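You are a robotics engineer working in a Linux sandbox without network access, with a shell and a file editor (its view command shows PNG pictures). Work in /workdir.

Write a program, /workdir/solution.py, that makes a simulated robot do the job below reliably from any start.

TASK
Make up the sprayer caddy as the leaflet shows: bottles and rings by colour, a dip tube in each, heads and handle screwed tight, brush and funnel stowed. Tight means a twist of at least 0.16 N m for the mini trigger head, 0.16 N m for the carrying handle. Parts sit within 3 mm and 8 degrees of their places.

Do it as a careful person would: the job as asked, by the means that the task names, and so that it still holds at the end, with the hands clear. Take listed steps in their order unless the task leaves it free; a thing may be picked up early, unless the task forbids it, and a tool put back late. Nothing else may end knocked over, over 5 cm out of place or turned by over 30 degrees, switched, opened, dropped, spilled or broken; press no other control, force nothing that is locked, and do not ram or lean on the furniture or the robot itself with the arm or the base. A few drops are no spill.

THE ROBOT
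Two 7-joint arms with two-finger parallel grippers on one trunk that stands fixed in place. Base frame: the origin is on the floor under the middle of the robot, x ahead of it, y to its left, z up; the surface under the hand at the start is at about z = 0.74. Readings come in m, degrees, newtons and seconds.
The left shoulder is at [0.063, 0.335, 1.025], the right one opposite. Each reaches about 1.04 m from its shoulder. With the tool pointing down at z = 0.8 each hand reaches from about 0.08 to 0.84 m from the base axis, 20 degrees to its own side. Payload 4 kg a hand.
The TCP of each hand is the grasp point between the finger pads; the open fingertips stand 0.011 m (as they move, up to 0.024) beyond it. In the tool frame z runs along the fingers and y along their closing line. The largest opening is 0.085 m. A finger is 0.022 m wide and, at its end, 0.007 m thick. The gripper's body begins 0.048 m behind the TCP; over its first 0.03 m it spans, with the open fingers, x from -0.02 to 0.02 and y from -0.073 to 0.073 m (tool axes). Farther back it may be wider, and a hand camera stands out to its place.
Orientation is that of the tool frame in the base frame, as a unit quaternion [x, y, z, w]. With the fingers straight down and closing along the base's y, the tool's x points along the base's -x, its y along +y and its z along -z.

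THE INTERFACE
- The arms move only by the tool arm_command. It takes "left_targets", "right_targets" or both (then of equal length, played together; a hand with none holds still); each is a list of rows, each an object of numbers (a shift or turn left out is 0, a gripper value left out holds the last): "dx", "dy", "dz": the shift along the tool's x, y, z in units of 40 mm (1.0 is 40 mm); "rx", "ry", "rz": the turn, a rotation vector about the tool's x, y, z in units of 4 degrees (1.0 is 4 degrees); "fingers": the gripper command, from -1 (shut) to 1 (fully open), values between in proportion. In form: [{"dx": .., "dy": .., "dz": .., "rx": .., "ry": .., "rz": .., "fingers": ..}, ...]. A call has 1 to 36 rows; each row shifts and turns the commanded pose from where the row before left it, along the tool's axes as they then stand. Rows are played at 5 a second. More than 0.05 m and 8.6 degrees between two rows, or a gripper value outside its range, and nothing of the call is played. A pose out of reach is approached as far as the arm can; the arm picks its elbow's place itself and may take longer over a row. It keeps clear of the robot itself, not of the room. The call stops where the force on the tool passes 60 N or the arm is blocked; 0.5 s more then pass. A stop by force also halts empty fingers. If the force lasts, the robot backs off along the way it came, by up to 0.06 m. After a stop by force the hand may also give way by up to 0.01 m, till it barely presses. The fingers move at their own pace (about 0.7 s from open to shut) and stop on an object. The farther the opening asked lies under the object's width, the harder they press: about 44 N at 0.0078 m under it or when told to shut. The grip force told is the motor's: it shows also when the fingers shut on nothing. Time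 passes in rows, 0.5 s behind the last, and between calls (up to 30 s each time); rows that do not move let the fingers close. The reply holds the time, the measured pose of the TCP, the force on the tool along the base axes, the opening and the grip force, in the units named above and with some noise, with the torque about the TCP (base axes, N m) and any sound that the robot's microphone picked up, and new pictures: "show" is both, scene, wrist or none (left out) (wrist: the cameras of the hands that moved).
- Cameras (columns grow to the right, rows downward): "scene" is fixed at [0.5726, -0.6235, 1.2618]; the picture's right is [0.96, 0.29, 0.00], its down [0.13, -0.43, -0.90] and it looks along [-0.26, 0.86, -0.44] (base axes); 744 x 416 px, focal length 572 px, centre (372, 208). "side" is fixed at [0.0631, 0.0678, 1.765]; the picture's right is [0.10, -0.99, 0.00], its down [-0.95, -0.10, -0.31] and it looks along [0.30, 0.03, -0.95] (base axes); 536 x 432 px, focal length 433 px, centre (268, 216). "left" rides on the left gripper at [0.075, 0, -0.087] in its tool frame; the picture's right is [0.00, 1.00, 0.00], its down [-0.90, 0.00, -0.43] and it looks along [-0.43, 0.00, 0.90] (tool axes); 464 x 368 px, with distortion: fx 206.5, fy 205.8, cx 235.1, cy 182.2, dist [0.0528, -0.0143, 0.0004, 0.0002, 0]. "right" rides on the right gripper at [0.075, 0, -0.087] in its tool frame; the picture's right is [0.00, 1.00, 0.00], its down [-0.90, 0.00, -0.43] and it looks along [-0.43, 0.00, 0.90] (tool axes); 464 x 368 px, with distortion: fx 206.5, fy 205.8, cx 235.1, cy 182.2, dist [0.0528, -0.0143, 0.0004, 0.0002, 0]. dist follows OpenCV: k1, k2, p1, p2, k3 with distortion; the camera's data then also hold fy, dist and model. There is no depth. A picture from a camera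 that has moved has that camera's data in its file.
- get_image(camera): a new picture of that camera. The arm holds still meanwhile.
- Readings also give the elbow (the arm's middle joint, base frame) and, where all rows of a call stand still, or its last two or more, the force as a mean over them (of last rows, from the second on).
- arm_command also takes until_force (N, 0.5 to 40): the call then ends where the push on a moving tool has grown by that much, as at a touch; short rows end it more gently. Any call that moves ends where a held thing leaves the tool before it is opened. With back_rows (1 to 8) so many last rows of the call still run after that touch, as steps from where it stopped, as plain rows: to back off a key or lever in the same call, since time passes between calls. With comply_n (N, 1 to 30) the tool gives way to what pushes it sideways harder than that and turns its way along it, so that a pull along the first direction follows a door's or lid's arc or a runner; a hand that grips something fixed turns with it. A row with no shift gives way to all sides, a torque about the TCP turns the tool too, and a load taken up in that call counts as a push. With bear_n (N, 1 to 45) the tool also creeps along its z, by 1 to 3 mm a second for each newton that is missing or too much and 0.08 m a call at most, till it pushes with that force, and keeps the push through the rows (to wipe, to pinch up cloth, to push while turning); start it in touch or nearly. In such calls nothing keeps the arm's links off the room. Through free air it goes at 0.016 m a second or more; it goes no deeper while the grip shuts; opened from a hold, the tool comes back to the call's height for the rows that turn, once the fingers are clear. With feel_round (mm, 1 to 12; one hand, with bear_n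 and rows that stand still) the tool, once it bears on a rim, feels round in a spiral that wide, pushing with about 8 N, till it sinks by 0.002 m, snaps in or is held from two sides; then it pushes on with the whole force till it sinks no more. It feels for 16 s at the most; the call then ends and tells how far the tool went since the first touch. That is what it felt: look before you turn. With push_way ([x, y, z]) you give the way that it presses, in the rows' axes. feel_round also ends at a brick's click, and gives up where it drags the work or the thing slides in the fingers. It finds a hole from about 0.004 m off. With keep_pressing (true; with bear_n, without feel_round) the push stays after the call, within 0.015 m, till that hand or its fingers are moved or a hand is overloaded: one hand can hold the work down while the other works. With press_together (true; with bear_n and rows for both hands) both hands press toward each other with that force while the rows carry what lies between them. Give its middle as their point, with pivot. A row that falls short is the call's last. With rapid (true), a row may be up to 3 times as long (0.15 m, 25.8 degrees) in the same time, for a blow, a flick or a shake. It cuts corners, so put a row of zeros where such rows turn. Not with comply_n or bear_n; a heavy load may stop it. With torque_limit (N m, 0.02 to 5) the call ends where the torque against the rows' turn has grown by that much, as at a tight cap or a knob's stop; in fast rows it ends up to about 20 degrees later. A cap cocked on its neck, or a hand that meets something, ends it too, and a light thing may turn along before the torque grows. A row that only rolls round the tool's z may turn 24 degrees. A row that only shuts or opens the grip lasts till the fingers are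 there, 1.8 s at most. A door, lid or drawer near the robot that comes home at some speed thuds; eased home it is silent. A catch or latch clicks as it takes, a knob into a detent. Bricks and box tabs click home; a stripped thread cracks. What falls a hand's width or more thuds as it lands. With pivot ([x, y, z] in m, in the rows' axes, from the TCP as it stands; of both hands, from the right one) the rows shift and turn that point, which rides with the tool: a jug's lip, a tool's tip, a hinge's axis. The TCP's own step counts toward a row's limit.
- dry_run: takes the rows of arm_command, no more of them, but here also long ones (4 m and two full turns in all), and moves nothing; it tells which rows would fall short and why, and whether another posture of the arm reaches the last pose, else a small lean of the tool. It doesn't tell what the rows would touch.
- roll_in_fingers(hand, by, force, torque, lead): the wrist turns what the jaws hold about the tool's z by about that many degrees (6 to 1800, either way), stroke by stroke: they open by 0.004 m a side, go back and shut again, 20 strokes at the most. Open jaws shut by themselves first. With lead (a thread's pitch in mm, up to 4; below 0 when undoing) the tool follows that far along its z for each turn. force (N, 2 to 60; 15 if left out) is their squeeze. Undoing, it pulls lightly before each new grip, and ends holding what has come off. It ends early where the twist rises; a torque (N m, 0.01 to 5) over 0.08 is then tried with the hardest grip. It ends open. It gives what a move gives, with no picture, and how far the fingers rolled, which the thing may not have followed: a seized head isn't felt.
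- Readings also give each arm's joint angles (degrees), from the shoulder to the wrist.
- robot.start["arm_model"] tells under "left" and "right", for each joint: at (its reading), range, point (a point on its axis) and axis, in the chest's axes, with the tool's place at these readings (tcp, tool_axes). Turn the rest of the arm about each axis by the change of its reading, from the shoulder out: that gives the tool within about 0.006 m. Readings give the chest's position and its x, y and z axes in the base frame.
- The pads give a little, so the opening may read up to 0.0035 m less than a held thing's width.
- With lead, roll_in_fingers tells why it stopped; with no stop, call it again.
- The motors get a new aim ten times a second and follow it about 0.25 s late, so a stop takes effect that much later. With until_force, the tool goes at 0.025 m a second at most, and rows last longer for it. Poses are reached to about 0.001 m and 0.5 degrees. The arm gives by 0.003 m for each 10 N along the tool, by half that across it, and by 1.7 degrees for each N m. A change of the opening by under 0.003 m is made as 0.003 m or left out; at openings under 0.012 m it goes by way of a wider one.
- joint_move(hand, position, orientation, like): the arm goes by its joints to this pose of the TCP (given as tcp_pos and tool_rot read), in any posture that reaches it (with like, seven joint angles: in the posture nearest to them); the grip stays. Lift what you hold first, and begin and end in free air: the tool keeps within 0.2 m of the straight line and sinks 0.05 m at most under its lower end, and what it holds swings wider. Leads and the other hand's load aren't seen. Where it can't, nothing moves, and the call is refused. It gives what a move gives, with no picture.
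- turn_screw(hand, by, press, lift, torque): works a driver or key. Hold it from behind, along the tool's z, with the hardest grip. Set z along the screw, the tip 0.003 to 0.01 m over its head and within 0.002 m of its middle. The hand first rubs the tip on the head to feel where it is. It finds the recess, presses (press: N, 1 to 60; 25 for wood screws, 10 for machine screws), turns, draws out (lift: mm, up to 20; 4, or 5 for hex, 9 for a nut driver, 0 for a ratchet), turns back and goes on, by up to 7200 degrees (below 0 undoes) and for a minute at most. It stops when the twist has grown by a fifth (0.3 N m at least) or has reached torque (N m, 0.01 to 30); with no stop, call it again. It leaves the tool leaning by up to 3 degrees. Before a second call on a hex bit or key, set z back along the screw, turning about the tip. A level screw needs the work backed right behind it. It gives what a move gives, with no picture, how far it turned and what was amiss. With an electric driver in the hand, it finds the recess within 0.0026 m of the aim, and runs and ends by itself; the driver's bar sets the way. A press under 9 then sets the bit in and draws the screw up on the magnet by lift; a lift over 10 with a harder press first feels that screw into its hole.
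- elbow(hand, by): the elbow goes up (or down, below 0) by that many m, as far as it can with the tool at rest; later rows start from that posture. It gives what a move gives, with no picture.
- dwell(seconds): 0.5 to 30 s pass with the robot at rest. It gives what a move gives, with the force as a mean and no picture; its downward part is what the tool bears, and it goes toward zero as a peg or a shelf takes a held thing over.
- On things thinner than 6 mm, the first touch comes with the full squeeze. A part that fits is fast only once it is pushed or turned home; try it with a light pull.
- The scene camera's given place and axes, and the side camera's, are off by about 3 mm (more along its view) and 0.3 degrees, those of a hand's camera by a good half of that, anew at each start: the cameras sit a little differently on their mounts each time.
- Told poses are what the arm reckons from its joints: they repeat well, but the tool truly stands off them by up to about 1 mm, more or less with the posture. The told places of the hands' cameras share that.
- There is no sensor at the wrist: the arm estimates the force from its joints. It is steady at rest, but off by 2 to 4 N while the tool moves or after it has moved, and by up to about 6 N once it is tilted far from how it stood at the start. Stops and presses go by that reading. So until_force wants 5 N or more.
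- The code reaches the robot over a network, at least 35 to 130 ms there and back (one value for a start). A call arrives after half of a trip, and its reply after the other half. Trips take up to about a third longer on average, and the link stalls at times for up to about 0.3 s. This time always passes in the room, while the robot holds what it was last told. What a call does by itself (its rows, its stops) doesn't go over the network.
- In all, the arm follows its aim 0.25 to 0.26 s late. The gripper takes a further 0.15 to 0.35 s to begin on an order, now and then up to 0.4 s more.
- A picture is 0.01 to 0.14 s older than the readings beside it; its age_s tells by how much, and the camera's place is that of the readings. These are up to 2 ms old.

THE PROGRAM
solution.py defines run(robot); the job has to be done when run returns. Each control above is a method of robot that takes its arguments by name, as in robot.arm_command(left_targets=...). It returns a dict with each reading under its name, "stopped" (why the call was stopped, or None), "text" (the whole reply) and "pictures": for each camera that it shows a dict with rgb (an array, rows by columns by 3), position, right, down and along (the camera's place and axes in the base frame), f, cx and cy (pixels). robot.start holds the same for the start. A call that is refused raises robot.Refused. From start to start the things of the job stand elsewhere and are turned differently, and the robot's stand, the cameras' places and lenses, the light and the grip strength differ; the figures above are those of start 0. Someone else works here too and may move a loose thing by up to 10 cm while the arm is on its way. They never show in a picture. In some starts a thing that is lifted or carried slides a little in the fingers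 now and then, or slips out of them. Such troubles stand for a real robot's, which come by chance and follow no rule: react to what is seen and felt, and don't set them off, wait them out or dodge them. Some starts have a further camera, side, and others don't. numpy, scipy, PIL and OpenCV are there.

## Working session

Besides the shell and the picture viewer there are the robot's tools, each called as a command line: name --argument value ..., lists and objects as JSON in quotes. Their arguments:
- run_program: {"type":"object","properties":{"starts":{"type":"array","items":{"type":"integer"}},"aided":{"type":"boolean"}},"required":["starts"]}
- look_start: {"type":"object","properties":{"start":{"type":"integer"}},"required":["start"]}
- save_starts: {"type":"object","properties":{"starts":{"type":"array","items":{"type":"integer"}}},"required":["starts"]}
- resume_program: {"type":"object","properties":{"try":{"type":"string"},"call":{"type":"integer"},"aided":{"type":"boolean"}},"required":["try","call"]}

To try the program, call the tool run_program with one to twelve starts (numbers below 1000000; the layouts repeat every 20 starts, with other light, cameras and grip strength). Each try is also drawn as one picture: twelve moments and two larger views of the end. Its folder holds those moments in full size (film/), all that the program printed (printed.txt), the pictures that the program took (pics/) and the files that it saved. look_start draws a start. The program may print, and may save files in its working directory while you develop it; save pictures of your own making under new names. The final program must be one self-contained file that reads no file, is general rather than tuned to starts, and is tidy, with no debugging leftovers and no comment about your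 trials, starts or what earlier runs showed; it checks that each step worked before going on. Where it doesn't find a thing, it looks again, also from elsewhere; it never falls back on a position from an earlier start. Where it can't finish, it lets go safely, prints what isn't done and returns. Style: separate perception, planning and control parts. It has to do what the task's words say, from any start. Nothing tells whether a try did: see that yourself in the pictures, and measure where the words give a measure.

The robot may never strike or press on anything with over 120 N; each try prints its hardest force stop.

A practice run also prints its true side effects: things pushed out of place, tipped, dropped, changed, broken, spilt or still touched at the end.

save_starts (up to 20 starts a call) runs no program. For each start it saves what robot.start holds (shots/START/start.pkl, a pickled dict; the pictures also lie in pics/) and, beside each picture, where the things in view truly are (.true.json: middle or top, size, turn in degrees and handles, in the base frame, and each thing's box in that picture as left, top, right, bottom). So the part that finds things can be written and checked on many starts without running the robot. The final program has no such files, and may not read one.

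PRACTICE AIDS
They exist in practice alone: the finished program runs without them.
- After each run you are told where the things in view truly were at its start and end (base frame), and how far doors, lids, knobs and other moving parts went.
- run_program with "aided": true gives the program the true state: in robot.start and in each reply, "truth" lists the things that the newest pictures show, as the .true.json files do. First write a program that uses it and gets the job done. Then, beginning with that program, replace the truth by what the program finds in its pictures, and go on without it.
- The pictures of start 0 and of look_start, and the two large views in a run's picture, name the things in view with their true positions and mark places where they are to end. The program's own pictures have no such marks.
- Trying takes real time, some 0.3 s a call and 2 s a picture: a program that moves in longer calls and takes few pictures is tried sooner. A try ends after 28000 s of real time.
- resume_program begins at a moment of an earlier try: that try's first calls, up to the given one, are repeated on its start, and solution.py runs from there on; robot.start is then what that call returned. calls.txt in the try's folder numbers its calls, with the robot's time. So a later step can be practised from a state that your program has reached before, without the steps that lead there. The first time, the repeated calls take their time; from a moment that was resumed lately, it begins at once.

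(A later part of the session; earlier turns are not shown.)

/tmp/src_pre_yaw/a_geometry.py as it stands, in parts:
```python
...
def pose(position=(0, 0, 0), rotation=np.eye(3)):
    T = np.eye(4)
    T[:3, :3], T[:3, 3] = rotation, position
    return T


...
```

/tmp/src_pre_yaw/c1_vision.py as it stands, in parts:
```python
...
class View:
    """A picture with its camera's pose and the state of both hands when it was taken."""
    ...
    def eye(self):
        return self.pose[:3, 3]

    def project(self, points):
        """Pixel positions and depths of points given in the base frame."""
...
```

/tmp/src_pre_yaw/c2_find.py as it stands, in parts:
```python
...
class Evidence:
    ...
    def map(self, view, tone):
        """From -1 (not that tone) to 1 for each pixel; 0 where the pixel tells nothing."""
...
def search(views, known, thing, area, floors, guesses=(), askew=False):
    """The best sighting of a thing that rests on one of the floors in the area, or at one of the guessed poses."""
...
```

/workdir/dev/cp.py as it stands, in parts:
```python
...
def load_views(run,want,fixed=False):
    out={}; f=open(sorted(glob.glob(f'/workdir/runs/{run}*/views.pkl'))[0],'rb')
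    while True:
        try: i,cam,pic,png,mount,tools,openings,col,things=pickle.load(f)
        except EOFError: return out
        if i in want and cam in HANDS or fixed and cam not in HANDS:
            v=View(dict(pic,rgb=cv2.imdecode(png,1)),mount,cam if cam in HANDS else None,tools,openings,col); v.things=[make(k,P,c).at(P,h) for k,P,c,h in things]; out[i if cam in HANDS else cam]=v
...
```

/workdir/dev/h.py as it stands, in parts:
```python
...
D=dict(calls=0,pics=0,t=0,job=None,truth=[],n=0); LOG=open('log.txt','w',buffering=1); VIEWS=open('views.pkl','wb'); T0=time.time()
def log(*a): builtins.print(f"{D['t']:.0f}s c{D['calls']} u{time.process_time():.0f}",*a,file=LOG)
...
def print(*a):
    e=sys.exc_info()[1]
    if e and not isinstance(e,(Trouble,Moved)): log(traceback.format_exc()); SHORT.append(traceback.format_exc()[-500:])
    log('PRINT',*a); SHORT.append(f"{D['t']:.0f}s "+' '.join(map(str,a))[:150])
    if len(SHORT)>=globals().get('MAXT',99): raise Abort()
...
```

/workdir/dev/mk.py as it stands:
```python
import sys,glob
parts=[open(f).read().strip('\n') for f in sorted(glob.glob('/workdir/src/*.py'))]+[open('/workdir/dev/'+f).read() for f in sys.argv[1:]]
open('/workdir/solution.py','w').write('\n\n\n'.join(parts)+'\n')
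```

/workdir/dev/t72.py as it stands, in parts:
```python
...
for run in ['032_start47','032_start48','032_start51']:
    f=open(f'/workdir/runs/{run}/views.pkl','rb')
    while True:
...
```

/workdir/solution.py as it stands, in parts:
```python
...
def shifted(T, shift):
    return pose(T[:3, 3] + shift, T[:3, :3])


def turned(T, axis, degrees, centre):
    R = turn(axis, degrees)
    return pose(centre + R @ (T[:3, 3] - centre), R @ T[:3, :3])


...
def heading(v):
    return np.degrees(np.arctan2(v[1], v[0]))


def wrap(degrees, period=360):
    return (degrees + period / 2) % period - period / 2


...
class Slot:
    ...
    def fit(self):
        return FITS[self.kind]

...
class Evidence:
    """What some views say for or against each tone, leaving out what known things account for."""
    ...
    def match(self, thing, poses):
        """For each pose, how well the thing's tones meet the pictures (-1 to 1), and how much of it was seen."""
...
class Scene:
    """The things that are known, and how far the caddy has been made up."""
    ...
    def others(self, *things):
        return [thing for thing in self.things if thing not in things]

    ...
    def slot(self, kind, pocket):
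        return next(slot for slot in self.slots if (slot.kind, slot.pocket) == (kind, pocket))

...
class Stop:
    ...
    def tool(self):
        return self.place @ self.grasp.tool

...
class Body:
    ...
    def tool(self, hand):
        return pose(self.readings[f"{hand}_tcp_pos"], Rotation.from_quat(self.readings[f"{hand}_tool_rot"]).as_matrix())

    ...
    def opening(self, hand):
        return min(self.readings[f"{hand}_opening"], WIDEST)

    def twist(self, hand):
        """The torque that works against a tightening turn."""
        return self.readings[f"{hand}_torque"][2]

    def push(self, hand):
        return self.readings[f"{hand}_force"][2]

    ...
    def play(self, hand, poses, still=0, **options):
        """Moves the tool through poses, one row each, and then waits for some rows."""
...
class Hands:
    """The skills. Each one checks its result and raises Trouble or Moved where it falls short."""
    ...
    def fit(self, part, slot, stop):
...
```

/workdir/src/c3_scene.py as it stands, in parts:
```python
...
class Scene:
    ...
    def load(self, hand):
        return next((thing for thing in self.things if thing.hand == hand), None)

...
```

```bash
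cd /workdir && cat dev/t80.py; python3 dev/t80.py 2>&1 | tail -60 | cut -c1-200; cat src/e2_grasps.py
```

```text
import glob,re,numpy as np
G={'early':[],'late':[],'handle':[]}
for d in sorted(glob.glob('/workdir/runs/03[0-9]_start*')):
    L=open(d+'/log.txt').read().split('\n'); seq=[]; z=0
    for l in L:
        if ' FIT head' in l or ' FIT handle' in l: seq=[]
        m=re.search(r'\. arm_c .*\[ ?([-\d. ]+)\] F \[([-\d., ]+)\]',l)
        if m: z=float(m.group(1).split()[2]); F=float(m.group(2).split(',')[2])
        m=re.search(r'wind ([\d.]+) twist ([-\d.]+) w([\d.]+)',l)
        if m: seq.append((*map(float,m.groups()),z,F))
        m=re.search(r'  tight (\w+)',l)
        if m and len(seq)>6:
            s=np.array(seq); end=720 if m.group(1)=='head' else 1080
            s[:,0]-=end; s[:,1]-=np.median(s[s[:,0]<-15,1]); s[:,2]-=np.median(s[s[:,0]<-15,2])
            if -12<s[-1,0]<45: G['handle' if end>800 else 'early' if s[-1,0]<10 else 'late'].append(s)

for n,g in G.items():
    a=np.vstack(g); print(n,len(g))
    for lo in list(range(-64,-16,10))+list(range(-16,44,4)):
        w=10 if lo<-16 else 4
        b=a[(a[:,0]>=lo)&(a[:,0]<lo+w)]
        if len(b)>2: print(f'  {lo:4d}..{lo+w:3d} n{len(b):3d} ang {b[:,0].mean():6.1f} twist {b[:,1].mean():.3f} +-{b[:,1].std():.2f} open {b[:,2].mean()*1000:.2f}')
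early 67
   -64..-54 n 67 ang  -60.0 twist 0.002 +-0.07 open 0.00
   -54..-44 n 68 ang  -50.0 twist -0.000 +-0.06 open 0.00
   -44..-34 n 67 ang  -39.9 twist 0.011 +-0.06 open 0.00
   -34..-24 n 68 ang  -29.9 twist -0.018 +-0.07 open 0.00
   -24..-14 n 69 ang  -19.8 twist 0.018 +-0.07 open 0.00
   -16..-12 n  3 ang  -13.3 twist 0.100 +-0.04 open 0.00
   -12.. -8 n 67 ang  -10.4 twist 0.139 +-0.09 open 0.07
    -8.. -4 n 67 ang   -6.5 twist 0.237 +-0.10 open 0.23
    -4..  0 n 65 ang   -2.8 twist 0.356 +-0.12 open 0.34
     0..  4 n 41 ang    1.1 twist 0.383 +-0.16 open 0.41
     4..  8 n 17 ang    5.0 twist 0.532 +-0.12 open 0.59
     8.. 12 n  8 ang    8.6 twist 0.710 +-0.18 open 1.22
late 98
   -64..-54 n 98 ang  -60.0 twist -0.007 +-0.06 open 0.00
   -54..-44 n101 ang  -49.9 twist 0.011 +-0.07 open 0.00
   -44..-34 n 99 ang  -40.0 twist -0.008 +-0.05 open 0.00
   -34..-24 n101 ang  -29.9 twist -0.005 +-0.07 open 0.00
   -24..-14 n 99 ang  -20.0 twist 0.016 +-0.07 open 0.00
   -16..-12 n  5 ang  -13.0 twist 0.019 +-0.06 open 0.00
   -12.. -8 n 95 ang  -10.1 twist 0.034 +-0.08 open 0.00
    -8.. -4 n 97 ang   -6.1 twist 0.047 +-0.07 open 0.00
    -4..  0 n 99 ang   -2.2 twist 0.062 +-0.09 open 0.00
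     0..  4 n 97 ang    1.8 twist 0.080 +-0.08 open 0.01
     4..  8 n 99 ang    5.8 twist 0.101 +-0.09 open 0.02
     8.. 12 n 97 ang    9.7 twist 0.126 +-0.08 open 0.04
    12.. 16 n100 ang   13.6 twist 0.190 +-0.13 open 0.21
    16.. 20 n 96 ang   17.5 twist 0.240 +-0.13 open 0.31
    20.. 24 n 88 ang   21.4 twist 0.263 +-0.11 open 0.37
    24.. 28 n 70 ang   25.2 twist 0.307 +-0.07 open 0.39
    28.. 32 n 44 ang   29.1 twist 0.359 +-0.07 open 0.56
    32.. 36 n 17 ang   33.1 twist 0.364 +-0.09 open 0.67
    36.. 40 n  3 ang   37.1 twist 0.388 +-0.09 open 0.53
handle 33
   -64..-54 n 33 ang  -60.2 twist -0.013 +-0.06 open 0.00
   -54..-44 n 34 ang  -50.1 twist -0.006 +-0.08 open 0.00
   -44..-34 n 34 ang  -40.2 twist 0.015 +-0.06 open 0.00
   -34..-24 n 33 ang  -30.2 twist -0.009 +-0.06 open 0.00
   -24..-14 n 36 ang  -20.1 twist 0.071 +-0.06 open 0.00
   -12.. -8 n 30 ang  -10.5 twist 0.193 +-0.06 open 0.00
    -8.. -4 n 33 ang   -6.6 twist 0.247 +-0.08 open 0.02
    -4..  0 n 32 ang   -2.7 twist 0.248 +-0.08 open 0.04
     0..  4 n 36 ang    1.2 twist 0.531 +-0.21 open 0.37
     4..  8 n 12 ang    4.9 twist 0.642 +-0.17 open 1.11
# ======================================================================================
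# Planning: grasps
# ======================================================================================

@dataclass(eq=False)
class Grasp:
    tool: np.ndarray    # the tool's pose in the part's frame
    width: float
    cost: float
    final: bool         # whether the part can be fitted with it


def pinches(width, edge, tilts, sides=(0,), end=1, overlap=6.0, offset=0.0, cost=0.0, final=False):
    """Grasps across a part's z axis, given in millimetres.

    The fingers come from the top (end 1) or the bottom (end -1), lean by the tilt, and reach as far as the edge.
    Coming from the side, they pass the axis by the overlap. The offset moves them along their closing line.
    """
    grasps = []
    for tilt, side, flip in itertools.product(tilts, sides, (1, -1)):
        radial, closing = turn(Z, side).T[:2]
        sin, cos = np.sin(np.radians(tilt)), np.cos(np.radians(tilt))
        approach, across = sin * radial - end * cos * Z, cos * radial + end * sin * Z
        corner = np.interp(tilt, [0, 15, 45, 70, 90], [-11, -5, 0, overlap / 2, overlap]) * radial + edge * Z
        tcp = (corner + 11 * across + offset * closing) * MM - fingertip(width * MM) * approach
        axes = np.array([np.cross(flip * closing, approach), flip * closing, approach]).T
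        grasps.append(Grasp(pose(tcp, axes), width * MM, cost + (tilt / 100 if final else 0), final))
    return grasps


def clamps(width, middle, closing, overlap=4.0, cost=0.0):
    """Grasps from both sides (y) of a part, closing along its x or z through a point, given in millimetres."""
    grasps = []
    for side, lean, flip in itertools.product((1, -1), (0, 20, -20, 40, -40), (1, -1)):
        approach = turn(closing, lean) @ (side * Y)
        tcp = (np.array(middle) + overlap * approach) * MM - fingertip(width * MM) * approach
        axes = np.array([np.cross(flip * closing, approach), flip * closing, approach]).T
        grasps.append(Grasp(pose(tcp, axes), width * MM, cost + abs(lean) / 200, False))
    return grasps


def shows_end(shape, grasp):
    """How much the hand's own camera sees of the end of the part that goes in first."""
    end = shape.corners[shape.corners[:, 2] < shape.low[2] + 4 * MM]
    in_tool = carry(invert(grasp.tool), end)
    in_camera = carry(invert(CAMERA), in_tool)
    seen = np.abs(in_camera[:, 1]) < 0.8 * in_camera[:, 2]
    seen &= ~hand_shape(round(grasp.width, 3), False).hides(CAMERA[:3, 3], in_tool)
    return (seen & ~shape.hides(carry(grasp.tool, CAMERA[:3, 3]), end)).mean()


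@lru_cache(maxsize=None)
def grasps_of(kind):
    around = range(0, 360, 30)
    if kind == "bottle":
        grasps = (pinches(42, 48, (0, 15, 30, 45), final=True)
                  + pinches(19.4, 84, (0, 15, 30), sides=(0, 30, 60), cost=0.6, final=True)
                  + pinches(42, 8, (70, 90), overlap=10, cost=0.2) + pinches(42, 30, (70, 90), overlap=10, end=-1, cost=0.2))
    elif kind == "ring":
        grasps = pinches(32, 1.8, (0, 10, 20, 30, 45), final=True)
    elif kind == "tube":
        grasps = (pinches(12, 87.5, (0, 12, 24, 36), final=True) + pinches(12, 87.5, (60, 90), overlap=4, cost=0.3)
                  + pinches(13, 82, (60, 90), end=-1, overlap=4, cost=0.3) + pinches(4.2, 25, (90,), overlap=2, cost=0.5))
    elif kind == "brush":
        grasps = (pinches(14.7, 80, (0, 15, 30, 45, 60), final=True) + pinches(14.7, 88, (30, 45, 60), cost=0.3, final=True)
                  + pinches(11.8, 10, (70, 90), overlap=4, cost=0.2) + pinches(11.8, 45, (45, 70), end=-1, overlap=4, cost=0.2))
    elif kind == "funnel":
        grasps = (pinches(44, 55, (0, 20, 40, 60), final=True) + pinches(4.6, 56, (0,), offset=19.7, cost=0.3, final=True)
                  + pinches(44, 55, (90,), overlap=8, cost=0.2) + pinches(8.6, 26, (45, 70, 90), end=-1, overlap=4, cost=0.3)
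                  + pinches(44, 68, (45, 70), end=-1, cost=0.4))
    elif kind == "handle":
        grasps = pinches(16.2, 131, (0,), final=True) + pinches(16.2, 131, (25, 45), sides=(0, 180), cost=0.3)
        for edge in (40, 65, 90):
            grasps += pinches(14, edge, (50, 70, 90), around, cost=abs(edge - 65) / 200)
            grasps += pinches(14, edge + 22, (50, 70), around, end=-1, cost=abs(edge - 65) / 200)
    else:
        grasps = (pinches(18.4, 29, (0,), final=True)
                  + pinches(18.4, 29, (25, 45, 70, 90), sides=(0, 180), overlap=10, cost=0.4)
                  + pinches(27, 8, (45, 70, 90), range(0, 360, 15), end=-1, overlap=7, cost=0.25)
                  + pinches(27, 14, (0, 25, 45, 70, 90), range(0, 360, 15), end=-1, overlap=7)
                  + pinches(27, 11, (70, 90), range(0, 360, 15), end=-1, overlap=3, cost=0.35)
                  + pinches(27, 1, (45, 70), around, overlap=7, cost=0.3)
                  + clamps(45.8, (2, 0, 22.9), Z, cost=0.3) + clamps(49.5, (9.8, 0, 38), X, cost=0.5))
    shape = shape_of(kind, "red")
    part = [Thing(kind, shape, np.eye(4))]
    grasps = [grasp for grasp in grasps if grasp.width < 5 * MM and kind == "funnel"
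              or separation(whole_hand(grasp.width + 0.008), grasp.tool, part) > 1 * MM]
    shown = {grasp: shows_end(shape, grasp) for grasp in grasps if grasp.final}
    for grasp, share in shown.items():
        grasp.cost += 0.7 * ramp(share / max(shown.values()), 0.65, 0.1)
    return grasps
```

```bash
cd /workdir && cat > dev/t85.py <<'E'
import glob,re,numpy as np,sys
for s in sys.argv[2:]:
    d=f'/workdir/runs/034_start{s}'
    L=open(d+'/log.txt').read().split('\n'); seq=[]
    for l in L:
        if ' FIT head' in l: seq=[]
        m=re.search(r'\. arm_c .*\[ ?([-\d. ]+)\] F \[([-\d., ]+)\]',l)
        if m: p=np.array(m.group(1).split(),float); F=np.array(m.group(2).split(','),float)
        m=re.search(r'wind ([\d.]+) twist ([-\d.]+) w([\d.]+)',l)
        if m: seq.append((*map(float,m.groups()),*p,*F))
        m=re.search(r'PROBE (\w+) (\d+)',l)
        if m and m.group(1)==sys.argv[1]:
            print(s,m.group(1)); print(' '.join(f"{x[0]:.0f}:z{x[5]*1000-880+x[8]*.3:.1f}/F{x[8]:.0f}/{x[1]:.2f}" for x in seq))
E
python3 dev/t85.py yellow 45 46 59 49; python3 dev/t85.py blue 45 46 59;  python3 dev/t85.py green 46 50 57 45; python3 dev/t85.py red 46 50; ls runs/034_start45; tail -c 2500 runs/034_start45/printed.txt
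```

```text
45 yellow
250:z16.9/F12/-0.01 270:z16.9/F12/-0.22 460:z15.2/F12/0.05 650:z13.1/F11/-0.03 660:z13.1/F14/0.01 670:z13.3/F18/0.16 674:z12.6/F19/-0.01 684:z11.3/F16/-0.05 694:z11.2/F18/-0.02 704:z10.5/F16/0.02 714:z11.3/F20/-0.06 718:z11.2/F19/-0.03 722:z11.3/F20/-0.15 726:z10.9/F18/-0.11 730:z10.4/F17/-0.08 734:z10.4/F18/-0.03 738:z10.2/F17/-0.04 742:z10.4/F18/0.00 746:z10.3/F18/0.02 750:z10.7/F19/-0.20 754:z10.3/F18/-0.12 758:z10.8/F20/-0.15 762:z11.0/F20/-0.04 766:z10.0/F17/-0.11 770:z10.1/F18/0.05 774:z10.5/F19/-0.12 784:z10.2/F18/0.09 794:z10.4/F19/-0.01 804:z9.8/F17/0.26 807:z10.1/F18/0.67
46 yellow
230:z17.0/F12/-0.01 440:z15.3/F12/-0.07 630:z13.1/F11/-0.01 660:z12.5/F11/0.03 670:z14.0/F17/0.05 680:z13.0/F14/0.10 690:z14.1/F19/-0.01 700:z13.1/F16/0.01 710:z13.8/F19/0.05 714:z14.0/F20/0.02 718:z13.4/F18/0.20 722:z13.3/F18/0.29 726:z12.7/F16/-0.03 730:z12.7/F16/-0.07 734:z13.2/F18/0.00 738:z13.1/F18/0.01 742:z12.8/F17/-0.03 746:z12.7/F17/0.05 750:z13.1/F18/0.01 754:z12.6/F17/-0.05 758:z13.0/F19/-0.08 762:z13.0/F19/-0.13 766:z12.4/F18/-0.02 770:z11.6/F15/0.05 780:z10.6/F13/-0.11 790:z12.1/F18/0.01 800:z12.9/F22/-0.12 810:z11.8/F19/0.01 818:z10.9/F18/0.89
59 yellow
250:z17.1/F13/0.00 310:z16.3/F12/-0.02 490:z15.0/F13/-0.09 660:z12.3/F12/-0.05 670:z12.9/F18/-0.07 680:z12.2/F16/0.04 690:z12.7/F18/0.04 700:z11.7/F15/-0.05 710:z12.5/F18/0.02 714:z12.8/F19/0.06 718:z13.2/F20/-0.02 722:z12.6/F19/0.03 726:z12.9/F20/-0.01 730:z12.1/F18/0.00 734:z11.6/F16/-0.02 738:z12.1/F18/-0.12 742:z11.5/F16/-0.14 746:z11.9/F18/0.01 750:z11.9/F18/-0.09 754:z11.8/F18/-0.08 758:z12.4/F21/-0.07 762:z11.5/F18/-0.02 766:z11.4/F18/-0.13 770:z11.8/F19/-0.16 774:z10.9/F16/-0.11 784:z11.1/F18/-0.07 794:z11.3/F18/-0.01 804:z11.0/F18/-0.03 814:z11.2/F19/-0.01 824:z10.4/F17/0.17 826:z10.5/F17/0.63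 830:z10.3/F17/0.91
49 yellow
250:z17.4/F11/0.19 270:z17.9/F13/0.07 450:z15.5/F14/0.10 630:z12.6/F12/0.10 660:z11.5/F11/0.08 670:z13.0/F19/0.06 680:z12.5/F18/0.06 690:z12.4/F18/0.06 700:z12.5/F18/0.13 710:z12.5/F19/0.33 714:z11.5/F17/0.17 718:z11.7/F18/0.13 722:z11.8/F19/0.17 726:z11.7/F19/0.08 730:z9.6/F13/0.12 734:z14.4/F30/0.02 737:z10.8/F18/0.41 740:z10.9/F19/1.12
45 blue
250:z15.3/F12/-0.05 300:z14.5/F12/0.08 480:z11.0/F10/-0.17 660:z9.7/F13/-0.11 670:z11.0/F17/-0.18 680:z12.0/F21/-0.19 690:z11.3/F19/0.02 700:z11.5/F20/-0.05 710:z11.1/F19/0.00 714:z11.6/F21/0.01 718:z11.1/F19/0.05 722:z10.6/F18/0.09 725:z11.0/F19/0.32 729:z10.8/F18/0.54
46 blue
250:z17.6/F14/-0.17 280:z16.9/F13/-0.13 460:z14.1/F12/-0.06 650:z11.9/F12/-0.04 660:z12.2/F13/0.05 670:z11.6/F11/-0.04 680:z13.5/F18/-0.01 690:z12.4/F16/-0.04 700:z13.3/F19/0.01 710:z12.7/F17/-0.06 714:z12.8/F18/0.06 717:z12.8/F18/0.07 722:z12.8/F18/0.06 724:z12.9/F18/0.47 728:z13.3/F20/0.59
59 blue
250:z16.5/F11/-0.08 300:z16.3/F11/0.17 480:z14.7/F13/-0.03 650:z13.5/F14/-0.10 660:z13.8/F14/-0.01 670:z14.1/F16/0.09 680:z14.3/F18/0.02 690:z14.3/F19/-0.10 700:z14.2/F19/-0.04 710:z14.4/F20/-0.02 714:z14.1/F19/0.05 718:z13.4/F17/0.06 722:z13.5/F18/0.15 725:z13.4/F17/0.52 728:z13.4/F19/0.93
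46 green
250:z17.2/F15/-0.01 340:z15.5/F11/0.06 520:z12.9/F11/-0.04 660:z11.7/F12/0.03 670:z13.1/F17/-0.05 680:z13.1/F18/0.02 690:z11.1/F17/0.03 700:z10.8/F18/0.03 710:z9.4/F14/0.01 714:z9.8/F15/0.04 718:z10.1/F16/0.05 722:z10.0/F16/0.03 725:z9.7/F15/0.11 730:z11.3/F20/0.13 733:z9.8/F16/0.21 737:z10.2/F17/0.27 741:z10.5/F18/0.39 745:z11.2/F20/0.42
50 green
250:z16.4/F12/0.04 320:z15.6/F12/0.12 500:z13.4/F13/0.08 660:z11.6/F13/0.02 670:z11.4/F16/0.02 680:z12.3/F20/0.07 690:z10.6/F16/0.02 700:z11.4/F19/0.05 710:z10.4/F16/0.06 714:z10.4/F16/0.10 718:z11.4/F19/0.11 722:z11.2/F18/0.13 726:z11.0/F18/0.29 730:z11.6/F20/0.25 733:z11.4/F19/0.17 737:z11.2/F18/0.40 741:z11.3/F18/0.35 745:z11.2/F18/0.33
57 green
250:z17.6/F11/0.07 310:z16.9/F11/-0.04 490:z14.4/F12/-0.03 660:z13.6/F12/-0.01 670:z15.2/F18/0.04 680:z15.3/F18/0.05 690:z13.4/F15/0.00 700:z14.6/F19/0.05 710:z14.4/F18/0.03 714:z14.4/F18/0.00 718:z13.6/F16/0.10 722:z14.2/F18/0.13 726:z14.0/F18/0.10 730:z14.0/F18/0.02 734:z14.4/F19/0.04 738:z14.1/F18/0.23 741:z13.8/F18/0.25 745:z13.7/F17/0.40
45 green
250:z17.4/F12/-0.07 320:z16.6/F11/-0.02 500:z13.9/F12/-0.19 660:z11.9/F13/0.01 670:z12.4/F18/-0.10 680:z10.9/F17/0.11 690:z11.1/F18/-0.06 700:z11.8/F20/0.02 710:z11.3/F19/0.06 714:z10.8/F17/0.18 718:z10.7/F17/0.33 721:z11.2/F19/0.55
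46 red
250:z17.0/F12/0.02 310:z16.1/F11/-0.01 490:z15.1/F11/0.03 660:z12.8/F11/0.00 670:z14.8/F17/-0.03 680:z15.7/F21/0.10 690:z14.4/F17/0.02 700:z15.4/F20/0.02 710:z14.9/F19/0.13 713:z14.5/F18/0.28 717:z14.8/F19/0.38 721:z14.2/F18/0.44
50 red
250:z15.8/F11/0.04 300:z15.2/F11/0.08 480:z12.7/F10/0.01 660:z10.6/F11/-0.11 670:z11.9/F18/0.05 680:z12.1/F19/0.09 690:z11.6/F18/0.05 700:z11.2/F17/0.04 709:z11.5/F18/0.20 713:z11.3/F18/0.30 717:z11.3/F17/0.42
calls.txt
cp
film
film.png
log.txt
ov
pics
printed.txt
solution.py
views.pkl
1114s Trouble: the head slipped out of the left hand.
1150s Not where it was: head.
1174s Trouble: the right hand did not get hold of the head.
1222s Trouble: the right hand did not get hold of the head.
1276s Not where it was: head.
1482s Not done: handle, funnel, brush. 
sim 1482 cpu 107 real 2789 calls 922 mem 174
```

```bash
cd /workdir && ls runs/033_start57/film | head -30; cat dev/crop.py | head -30; cat dev/cp.py
```

```text
00_0s.png
01_105s.png
02_156s.png
03_273s.png
04_386s.png
05_618s.png
06_742s.png
07_920s.png
08_1104s.png
09_1380s.png
10_1578s.png
11_1718s.png
import sys; sys.path.insert(0,'/workdir/dev')
from tri import *; from mont import montage
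import glob
def crop(p,X,half,size=300):
    R,c=camT(p); d=np.array(X)-c; d/=np.linalg.norm(d)
    r=np.cross(d,[0,0,1]); r/=np.linalg.norm(r); up=np.cross(r,d)
    T=np.eye(4); T[:3,0]=r; T[:3,1]=up; T[:3,2]=-d; T[:3,3]=X
    return rect(p,T,(-half,half),(-half,half),2*half/size)
if __name__=='__main__':
    f=sorted(glob.glob(f'/workdir/runs/{sys.argv[1]}*/log.pkl'))[-1]
    L=pickle.load(open(f,'rb')); idx=eval(sys.argv[2]); X=eval(sys.argv[3]); half=float(sys.argv[4])
    montage([crop(L[i],X,half) for i in idx],min(6,len(idx)),'/workdir/v/m.png',1,[f"{i} {L[i]['tag']}" for i in idx])
from dv import *
class FakeRobot:
    Refused=Exception
    def __init__(s,start): s.start=start
def load_cp(run,call):
    cp=pickle.load(open(sorted(glob.glob(f'/workdir/runs/{run}*/cp/{call}.pkl'))[0],'rb')); j=Job(FakeRobot(cp['start'])); sc=j.scene
    sc.bench=Bench(cp['wall'],cp.get('edge')); sc.things=[make(k,P,c) for k,P,c,h in cp['things']]; j.body.mounts=cp['mounts']
    for x,(i,spin,done) in zip(sc.slots,cp['slots']): x.part=None if i is None else sc.things[i]; x.spin=spin; x.done=done; x.wound=x.fit.winding*done
    return j
def load_views(run,want,fixed=False):
    out={}; f=open(sorted(glob.glob(f'/workdir/runs/{run}*/views.pkl'))[0],'rb')
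    while True:
        try: i,cam,pic,png,mount,tools,openings,col,things=pickle.load(f)
        except EOFError: return out
        if i in want and cam in HANDS or fixed and cam not in HANDS:
            v=View(dict(pic,rgb=cv2.imdecode(png,1)),mount,cam if cam in HANDS else None,tools,openings,col); v.things=[make(k,P,c).at(P,h) for k,P,c,h in things]; out[i if cam in HANDS else cam]=v
def sd(st): return st and (f"{st.hand} tilt {angle_between(st.tool[:3,2],-Z):.0f} w{st.grasp.width/MM:.0f} at {st.tool[:3,3]} cost {st.cost:.2f}" if isinstance(st,Stop) else f"meet {st.taker} {st.cost:.2f}")
```

```bash
cd /workdir && cat > dev/t86.py <<'E'
import sys; sys.path.insert(0,'/workdir/dev')
from cp import *
run=sys.argv[1]
V=load_views(run,range(150,400))
out=[]
for i,v in V.items():
    heads=[t for t in v.things if t.kind=='head' and t.hand is None and t.pose[2,3]>.83]
    for t in heads:
        p=t.pose[:3,3]; u,d=v.project(p); r=p-v.pose[:3,3]; el=np.degrees(np.arcsin(-r[2]/np.linalg.norm(r)))
        if 30<u[0]<434 and 30<u[1]<338 and d>0: out.append((np.linalg.norm(r)/np.cos(np.radians(el))**3,i,u,d,el))
out.sort(key=lambda x:x[0]); ims=[]
for s,i,u,d,el in out[:8]:
    v=V[i]; r=.035*v.focal[0]/d; k=360/(2*r)
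    im=cv2.warpAffine(v.rgb,np.array([[k,0,180-k*u[0]],[0,k,180-k*u[1]]]),(360,360),flags=cv2.INTER_CUBIC); cv2.putText(im,f"{i} d{d:.2f} el{el:.0f}",(3,14),0,.45,(255,255,0),1); ims.append(im)
cv2.imwrite('v/m.png',np.vstack([np.hstack(ims[:4]),np.hstack(ims[4:8])])[...,::-1])
E
python3 dev/t86.py 033_start57
```

```text
(no output)
```

View /workdir/v/m.png

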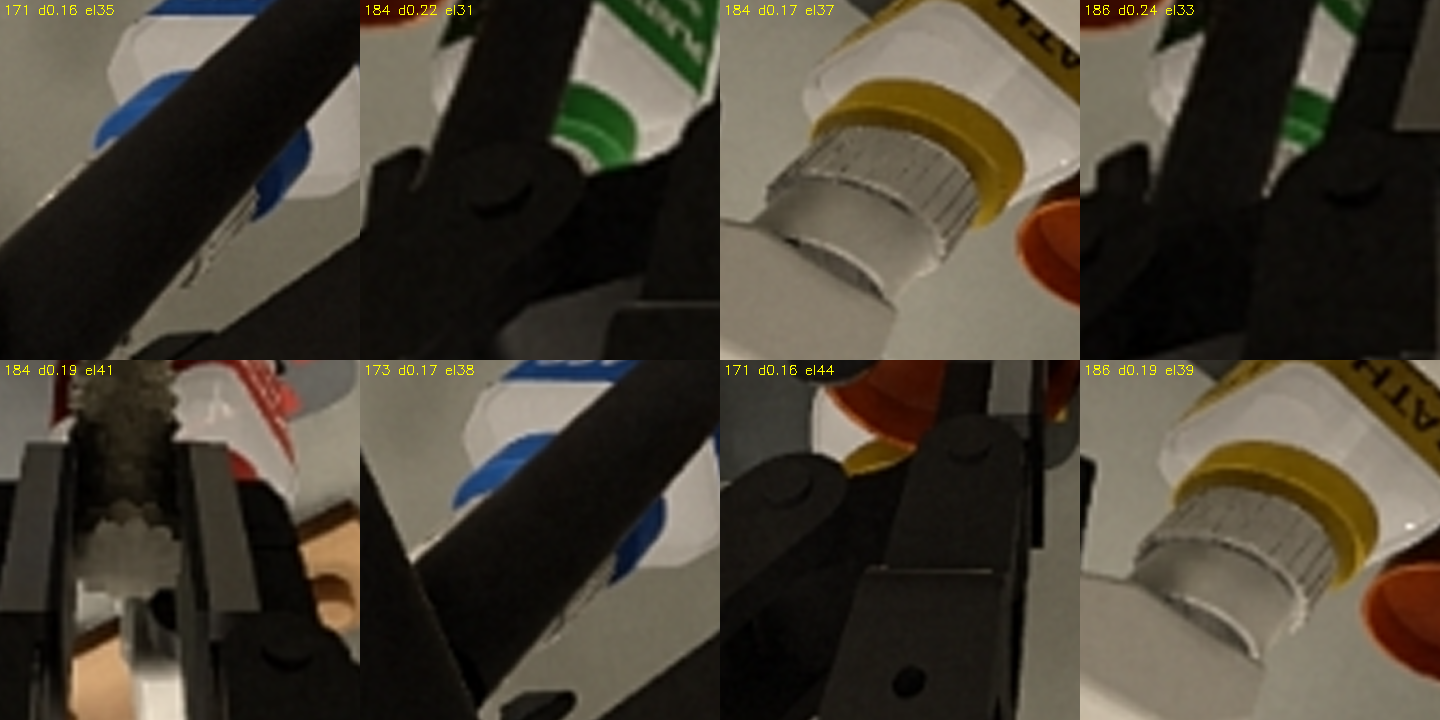

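```bash
cd /workdir && cat > dev/t87.py <<'E'
import sys; sys.path.insert(0,'/workdir/dev')
from cp import *
rows=[]
for run in sys.argv[1:]:
    f=open(f'/workdir/runs/{run}/views.pkl','rb'); L=[]
    while True:
        try: i,cam,pic,png,mount,tools,openings,col,things=pickle.load(f)
        except EOFError: break
        if cam=='scene': L.append((i,pic,png,things))
    ims=[]
    for i,pic,png,things in L[-5:]:
        v=View(dict(pic,rgb=cv2.imdecode(png,1)),np.eye(4),None,tools,openings,col)
        c=[P for k,P,cc,h in things if k=='caddy'][0][:3,3]+[0,0,.07]; u,d=v.project(c); r=.11*v.focal[0]/d; k=300/(2*r)
        im=cv2.warpAffine(v.rgb,np.array([[k,0,150-k*u[0]],[0,k,150-k*u[1]]]),(300,300),flags=cv2.INTER_CUBIC); cv2.putText(im,f"{run[-2:]} {i}",(3,14),0,.45,(255,255,0),1); ims.append(im)
    rows.append(np.hstack(ims))
cv2.imwrite('v/m.png',np.vstack(rows)[...,::-1])
E
python3 dev/t87.py 034_start45 034_start59 034_start46; grep -h "FIT head" runs/034_start45/log.txt runs/034_start59/log.txt runs/034_start46/log.txt | cut -c1-120
```

```text
494s c321 u58 FIT head at the green pocket left tilt 1 w18 at [0.4877 0.0379 0.8956] cost 0.01 open 0.032 rise 0.025
698s c442 u64 FIT head at the yellow pocket left tilt 0 w18 at [0.4902 0.1382 0.8962] cost 0.02 open 0.032 rise 0.025
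947s c598 u71 FIT head at the red pocket left tilt 1 w18 at [0.5877 0.0359 0.8959] cost 0.01 open 0.032 rise 0.025
1337s c839 u102 FIT head at the blue pocket left tilt 0 w18 at [0.5951 0.1352 0.8964] cost 0.02 open 0.032 rise 0.025
476s c312 u54 FIT head at the green pocket left tilt 0 w18 at [0.4679 0.1398 0.8956] cost 0.01 open 0.032 rise 0.025
670s c434 u60 FIT head at the yellow pocket left tilt 0 w18 at [0.4659 0.2405 0.8953] cost 0.03 open 0.032 rise 0.025
894s c577 u66 FIT head at the red pocket left tilt 0 w18 at [0.5624 0.1384 0.8957] cost 0.02 open 0.032 rise 0.025
1085s c692 u74 FIT head at the blue pocket left tilt 1 w18 at [0.5693 0.2361 0.8957] cost 0.03 open 0.032 rise 0.025
486s c315 u63 FIT head at the green pocket left tilt 0 w18 at [0.4259 0.0512 0.8972] cost 0.00 open 0.032 rise 0.025
701s c448 u69 FIT head at the yellow pocket left tilt 2 w18 at [0.4237 0.149  0.8944] cost 0.01 open 0.032 rise 0.025
912s c577 u77 FIT head at the red pocket left tilt 0 w18 at [0.5188 0.044  0.8952] cost 0.01 open 0.032 rise 0.025
1110s c693 u85 FIT head at the blue pocket left tilt 1 w18 at [0.531  0.1421 0.8977] cost 0.03 open 0.032 rise 0.025
```

View /workdir/v/m.png

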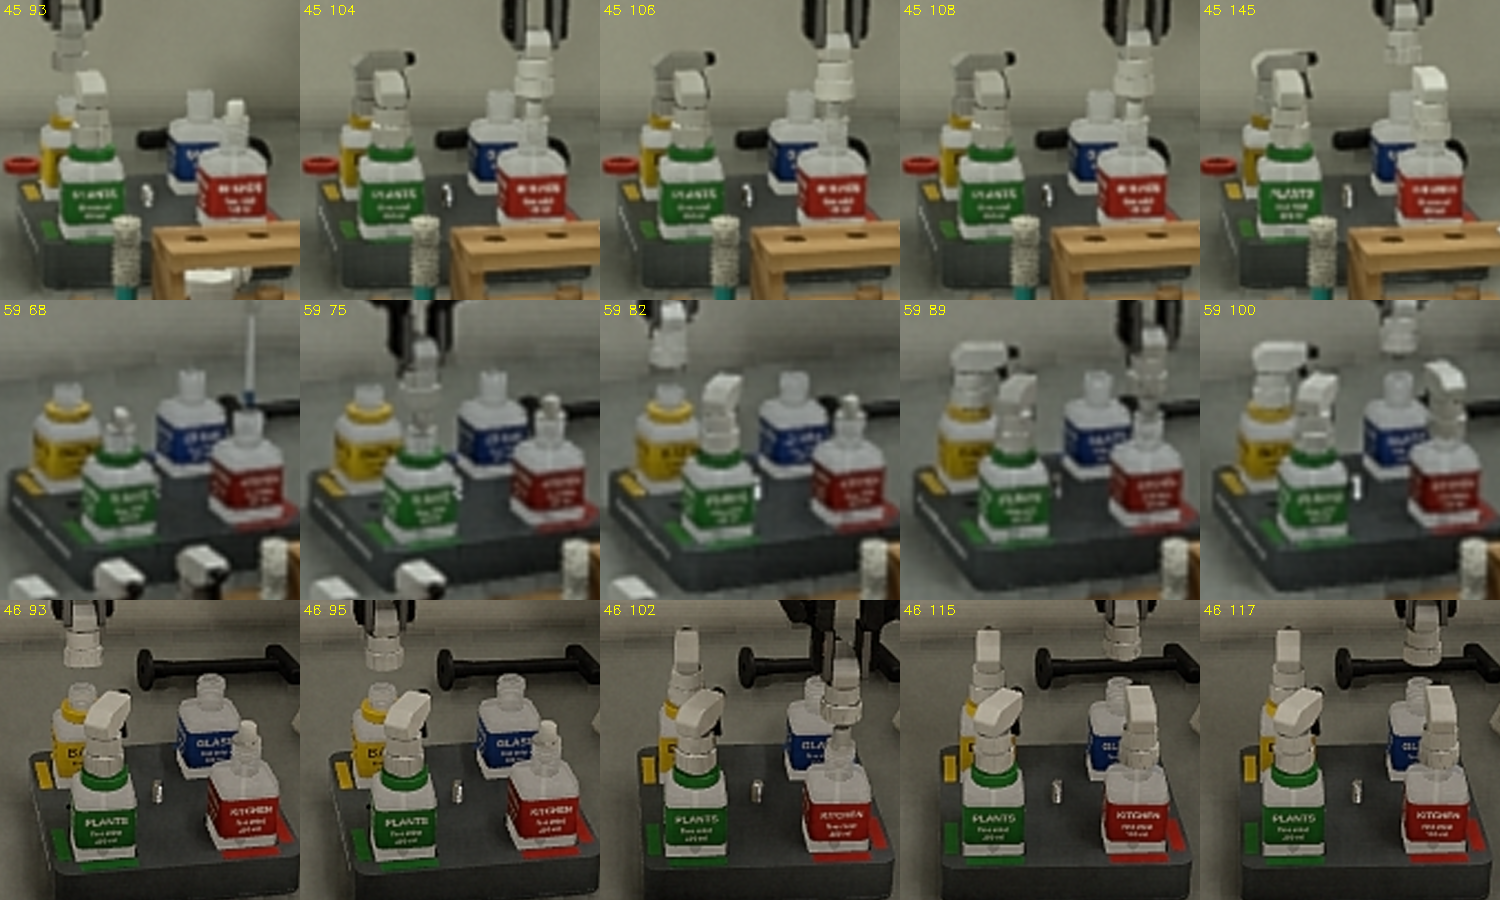

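```bash
cd /workdir && ls shots/0 shots/0/pics; python3 -c "
import json;d=json.load(open('shots/0/pics/000_scene.true.json'));print(json.dumps(d)[:1800])"; cat src/f1_body.py
```

```text
shots/0:
pics
start.pkl

shots/0/pics:
000_left.json
000_left.png
000_left.true.json
000_right.json
000_right.png
000_right.true.json
000_scene.json
000_scene.png
000_scene.true.json
000_side.json
000_side.png
000_side.true.json
{"time_s": 0.0, "things": [{"name": "sprayer caddy", "centre": [0.434, 0.188, 0.765], "size": [0.176, 0.176, 0.05], "yaw": -93.0, "tilt": 0, "foot_top_z": [0.74, 0.79], "box": [363, 220, 489, 305]}, {"name": "blue square bottle", "centre": [0.281, 0.458, 0.79], "size": [0.042, 0.042, 0.101], "yaw": 3.0, "tilt": 0, "foot_top_z": [0.74, 0.841], "box": [372, 146, 395, 195]}, {"name": "blue neck ring", "centre": [0.299, 0.25, 0.744], "size": [0.033, 0.033, 0.009], "yaw": 65.0, "tilt": 0, "foot_top_z": [0.74, 0.749], "box": [353, 230, 371, 243]}, {"name": "dip tube", "centre": [0.505, -0.152, 0.799], "size": [0.02, 0.02, 0.098], "yaw": 85.0, "tilt": 0, "foot_top_z": [0.75, 0.848], "box": [424, 354, 442, 415]}, {"name": "red square bottle", "centre": [0.335, 0.344, 0.79], "size": [0.042, 0.042, 0.101], "yaw": -74.0, "tilt": 0, "foot_top_z": [0.74, 0.841], "box": [383, 170, 406, 223]}, {"name": "red neck ring", "centre": [0.246, 0.369, 0.744], "size": [0.033, 0.033, 0.009], "yaw": 121.0, "tilt": 0, "foot_top_z": [0.74, 0.749], "box": [347, 200, 363, 211]}, {"name": "dip tube", "centre": [0.469, -0.149, 0.799], "size": [0.02, 0.02, 0.098], "yaw": 85.0, "tilt": 0, "foot_top_z": [0.75, 0.848], "box": [392, 346, 410, 416]}, {"name": "yellow square bottle", "centre": [0.456, 0.36, 0.79], "size": [0.042, 0.042, 0.101], "yaw": -153.0, "tilt": 0, "foot_top_z": [0.74, 0.841],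 "box": [444, 174, 473, 229]}, {"name": "yellow neck ring", "centre": [0.251, 0.103, 0.744], "size": [0.033, 0.033, 0.009], "yaw": 88.0, "tilt": 0, "foot_top_z": [0.74, 0.749], "box": [297, 266, 318, 282]}, {"name": "dip tube", "centre": [0.433, -0.146, 0.799], "size": [0.02, 0.02, 0.098], "yaw": 85.0, "tilt": 0, "foot_top_z": [0.75, 0.848], "box": [362, 338, 380, 408]}, {"name": "green square bottle", "centre": [0
# ======================================================================================
# Control: the robot's calls
# ======================================================================================

class Trouble(Exception):
    """A step did not go as planned."""


class Body:
    """The robot's arms, grippers and cameras, with their latest readings."""

    ROW = dict(dx=0.04, dy=0.04, dz=0.04, rx=4.0, ry=4.0, rz=4.0)     # the units of a row
    GIVE = 0.33 * MM                                                   # of the arm along the tool, for each newton

    def __init__(self, robot):
        self.robot, self.readings = robot, robot.start
        self.arms = {hand: Arm(robot.start["arm_model"][hand], robot.start) for hand in HANDS}
        self.mounts = {hand: np.eye(4) for hand in HANDS}
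        self.aims = {hand: self.tool(hand) for hand in HANDS}
        self.table_colours = {}

    def tool(self, hand):
        return pose(self.readings[f"{hand}_tcp_pos"], Rotation.from_quat(self.readings[f"{hand}_tool_rot"]).as_matrix())

    def joints(self, hand):
        return np.array(self.readings[f"{hand}_joint angles"])

    def opening(self, hand):
        return min(self.readings[f"{hand}_opening"], WIDEST)

    def twist(self, hand):
        """The torque that works against a tightening turn."""
        return self.readings[f"{hand}_torque"][2]

    def push(self, hand):
        return self.readings[f"{hand}_force"][2]

    def holds(self, hand):
        return self.readings[f"{hand}_grasp_force"] > 6 and self.opening(hand) > 0.7 * MM

    def command(self, hand, rows, **options):
        """Plays rows of any number; False if something stopped them."""
        for first in range(0, len(rows), 36):
            self.readings = self.robot.arm_command(**{f"{hand}_targets": rows[first:first + 36]}, **options)
            if self.readings["stopped"]:
                return False
        return True

    def track(self, hand, goal, pressing=False):
        """Keeps track of the commanded pose, from which the next rows count. The arm stands a little off it."""
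        tool = self.tool(hand)
        if pressing:
            self.aims[hand] = pose([*goal[:2, 3], tool[2, 3] - self.GIVE * self.push(hand)],
                                   turn(Z, heading(tool[:3, 0]) - heading(goal[:3, 0])) @ goal[:3, :3])
        elif self.readings["stopped"] or gap(goal, tool) > 1.5 * MM or turn_between(goal, tool) > 1:
            self.aims[hand] = tool
        else:
            self.aims[hand] = blend(goal, tool, 0.3)

    def play(self, hand, poses, still=0, **options):
        """Moves the tool through poses, one row each, and then waits for some rows."""
        rows, poses = [], [self.aims[hand], *poses]
        for A, B in zip(poses, poses[1:]):
            step = invert(A) @ B
            amounts = [*step[:3, 3], *np.degrees(rotation_vector(step[:3, :3]))]
            rows.append({name: float(amount / size) for (name, size), amount in zip(self.ROW.items(), amounts)})
        arrived = self.command(hand, rows + [dict(dx=0.0)] * still, **options)
        self.track(hand, poses[-1], "bear_n" in options)
        return arrived

    def move(self, hand, *stops, step=0.045, **options):
        """Moves the tool in straight lines through the stops."""
        poses = [T for A, B in zip([self.aims[hand], *stops], stops) for T in line(A, B, step)]
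        return self.play(hand, poses, **options)

    def move_joints(self, hand, poses, postures):
        """Moves the arm by its joints. A way that the robot refuses is halved, since rows would let the elbow stray."""
        goal, half = poses[-1], len(poses) // 2
        try:
            self.readings = self.robot.joint_move(hand=hand, position=goal[:3, 3].tolist(), like=postures[-1].tolist(),
                                                  orientation=Rotation.from_matrix(goal[:3, :3]).as_quat().tolist())
        except self.robot.Refused:
            if half < 2:
                return self.move(hand, *poses)
            return self.move_joints(hand, poses[:half], postures[:half]) and self.move_joints(hand, poses[half:], postures[half:])
        self.track(hand, goal)
        return not self.readings["stopped"]

    def grip(self, hand, opening):
        self.command(hand, [dict(fingers=float(np.clip(2 * opening / WIDEST - 1, -1, 1)))])

    def rest(self, hand):
        self.play(hand, [], still=2)

    def relax(self, hand):
        """Ends a push or a twist."""
        self.move(hand, self.tool(hand))

    def view(self, camera, picture):
        view = View(picture, self.mounts.get(camera, np.eye(4)), camera if camera in HANDS else None,
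                    {hand: self.tool(hand) for hand in HANDS}, {hand: self.opening(hand) for hand in HANDS},
                    self.table_colours.get(camera))
        self.table_colours[camera] = view.table_colour
        return view

    def look(self, camera):
        return self.view(camera, self.robot.get_image(camera=camera)["pictures"][camera])

    def calibrate(self, hand, views):
        """Corrects the hand camera's place, also in the views that are given."""
        error = mount_error(views)
        self.mounts[hand] = self.mounts[hand] @ error
        return error
```

```bash
cd /workdir && cat > dev/exp2.py <<'E'
RESUME=None; MAXT=30; NOSIDE=False
ONLY=lambda x: x.kind in('bottle','ring','tube','head')
def setup(j):
    for x in j.scene.slots:
        if (x.kind=='ring' and x.pocket in('green',)) or (x.kind=='tube' and x.pocket in('green','red')): x.done=True
def _risen(self,slot,view,rise):
    ring, evidence = self.slot("ring", slot.pocket).part or self.slot("bottle", slot.pocket).part, Evidence([view], self.others(*self.resting))
    low, high = (evidence.match(ring, shifted(ring.pose, height * Z)[None])[0][0] for height in (0, rise))
    return high > low
Scene.has_risen=_risen
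def tru(self,slot,hand,axis,tag):
    b=self.body; r=b.robot.get_image(camera=hand); out={}
    for t in D['truth']:
        k=t['name'].split()[-1]
        if k=='caddy' or np.linalg.norm(np.array(t['centre'][:2])-axis[:2])<.025: out[k]=(t['centre'],t.get('yaw'),t.get('tilt'),t.get('foot_top_z'))
    log('TRU',repr((tag,slot.pocket,round(slot.wound,1),b.twist(hand),b.opening(hand),b.push(hand),round(heading(b.tool(hand)[:3,0]),1),round(b.tool(hand)[2,3],4),out)))
_wind=Hands.wind
def _w(self,slot,hand,axis,*a,**k):
    if slot.wound==0: tru(self,slot,hand,axis,'start')
    _wind(self,slot,hand,axis,*a,**k); tru(self,slot,hand,axis,'wind')
Hands.wind=_w
_tighten=Hands.tighten
def _probe(self,slot,hand,axis):
    _tighten(self,slot,hand,axis); b=self.body
    def step(deg,n,tag):
        aim,before=b.aims[hand],heading(b.tool(hand)[:3,0])
        b.play(hand,[shifted(turned(aim,Z,-deg,axis),-slot.fit.thread*deg/slot.fit.winding*Z)],still=3,bear_n=n)
        a=wrap(before-heading(b.tool(hand)[:3,0])); slot.wound+=a; slot.spin-=a; tru(self,slot,hand,axis,tag); return b.twist(hand)
    log('PROBE',slot.pocket,f'{slot.wound:.0f}')
    if slot.pocket=='blue':
        b.play(hand,[],still=6,bear_n=38); tw=[]
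        while len(tw)<7 and sum(tw[-2:])<1.6: tw.append(step(4,38,'hard'))
        b.play(hand,[],still=6,bear_n=18)
    for k in range(9): step(-4,18,'back')
Hands.tighten=_probe
E
python3 dev/mk.py exp2.py h.py && python3 -c "import ast;ast.parse(open('solution.py').read())"
```

```text
(no output)
```

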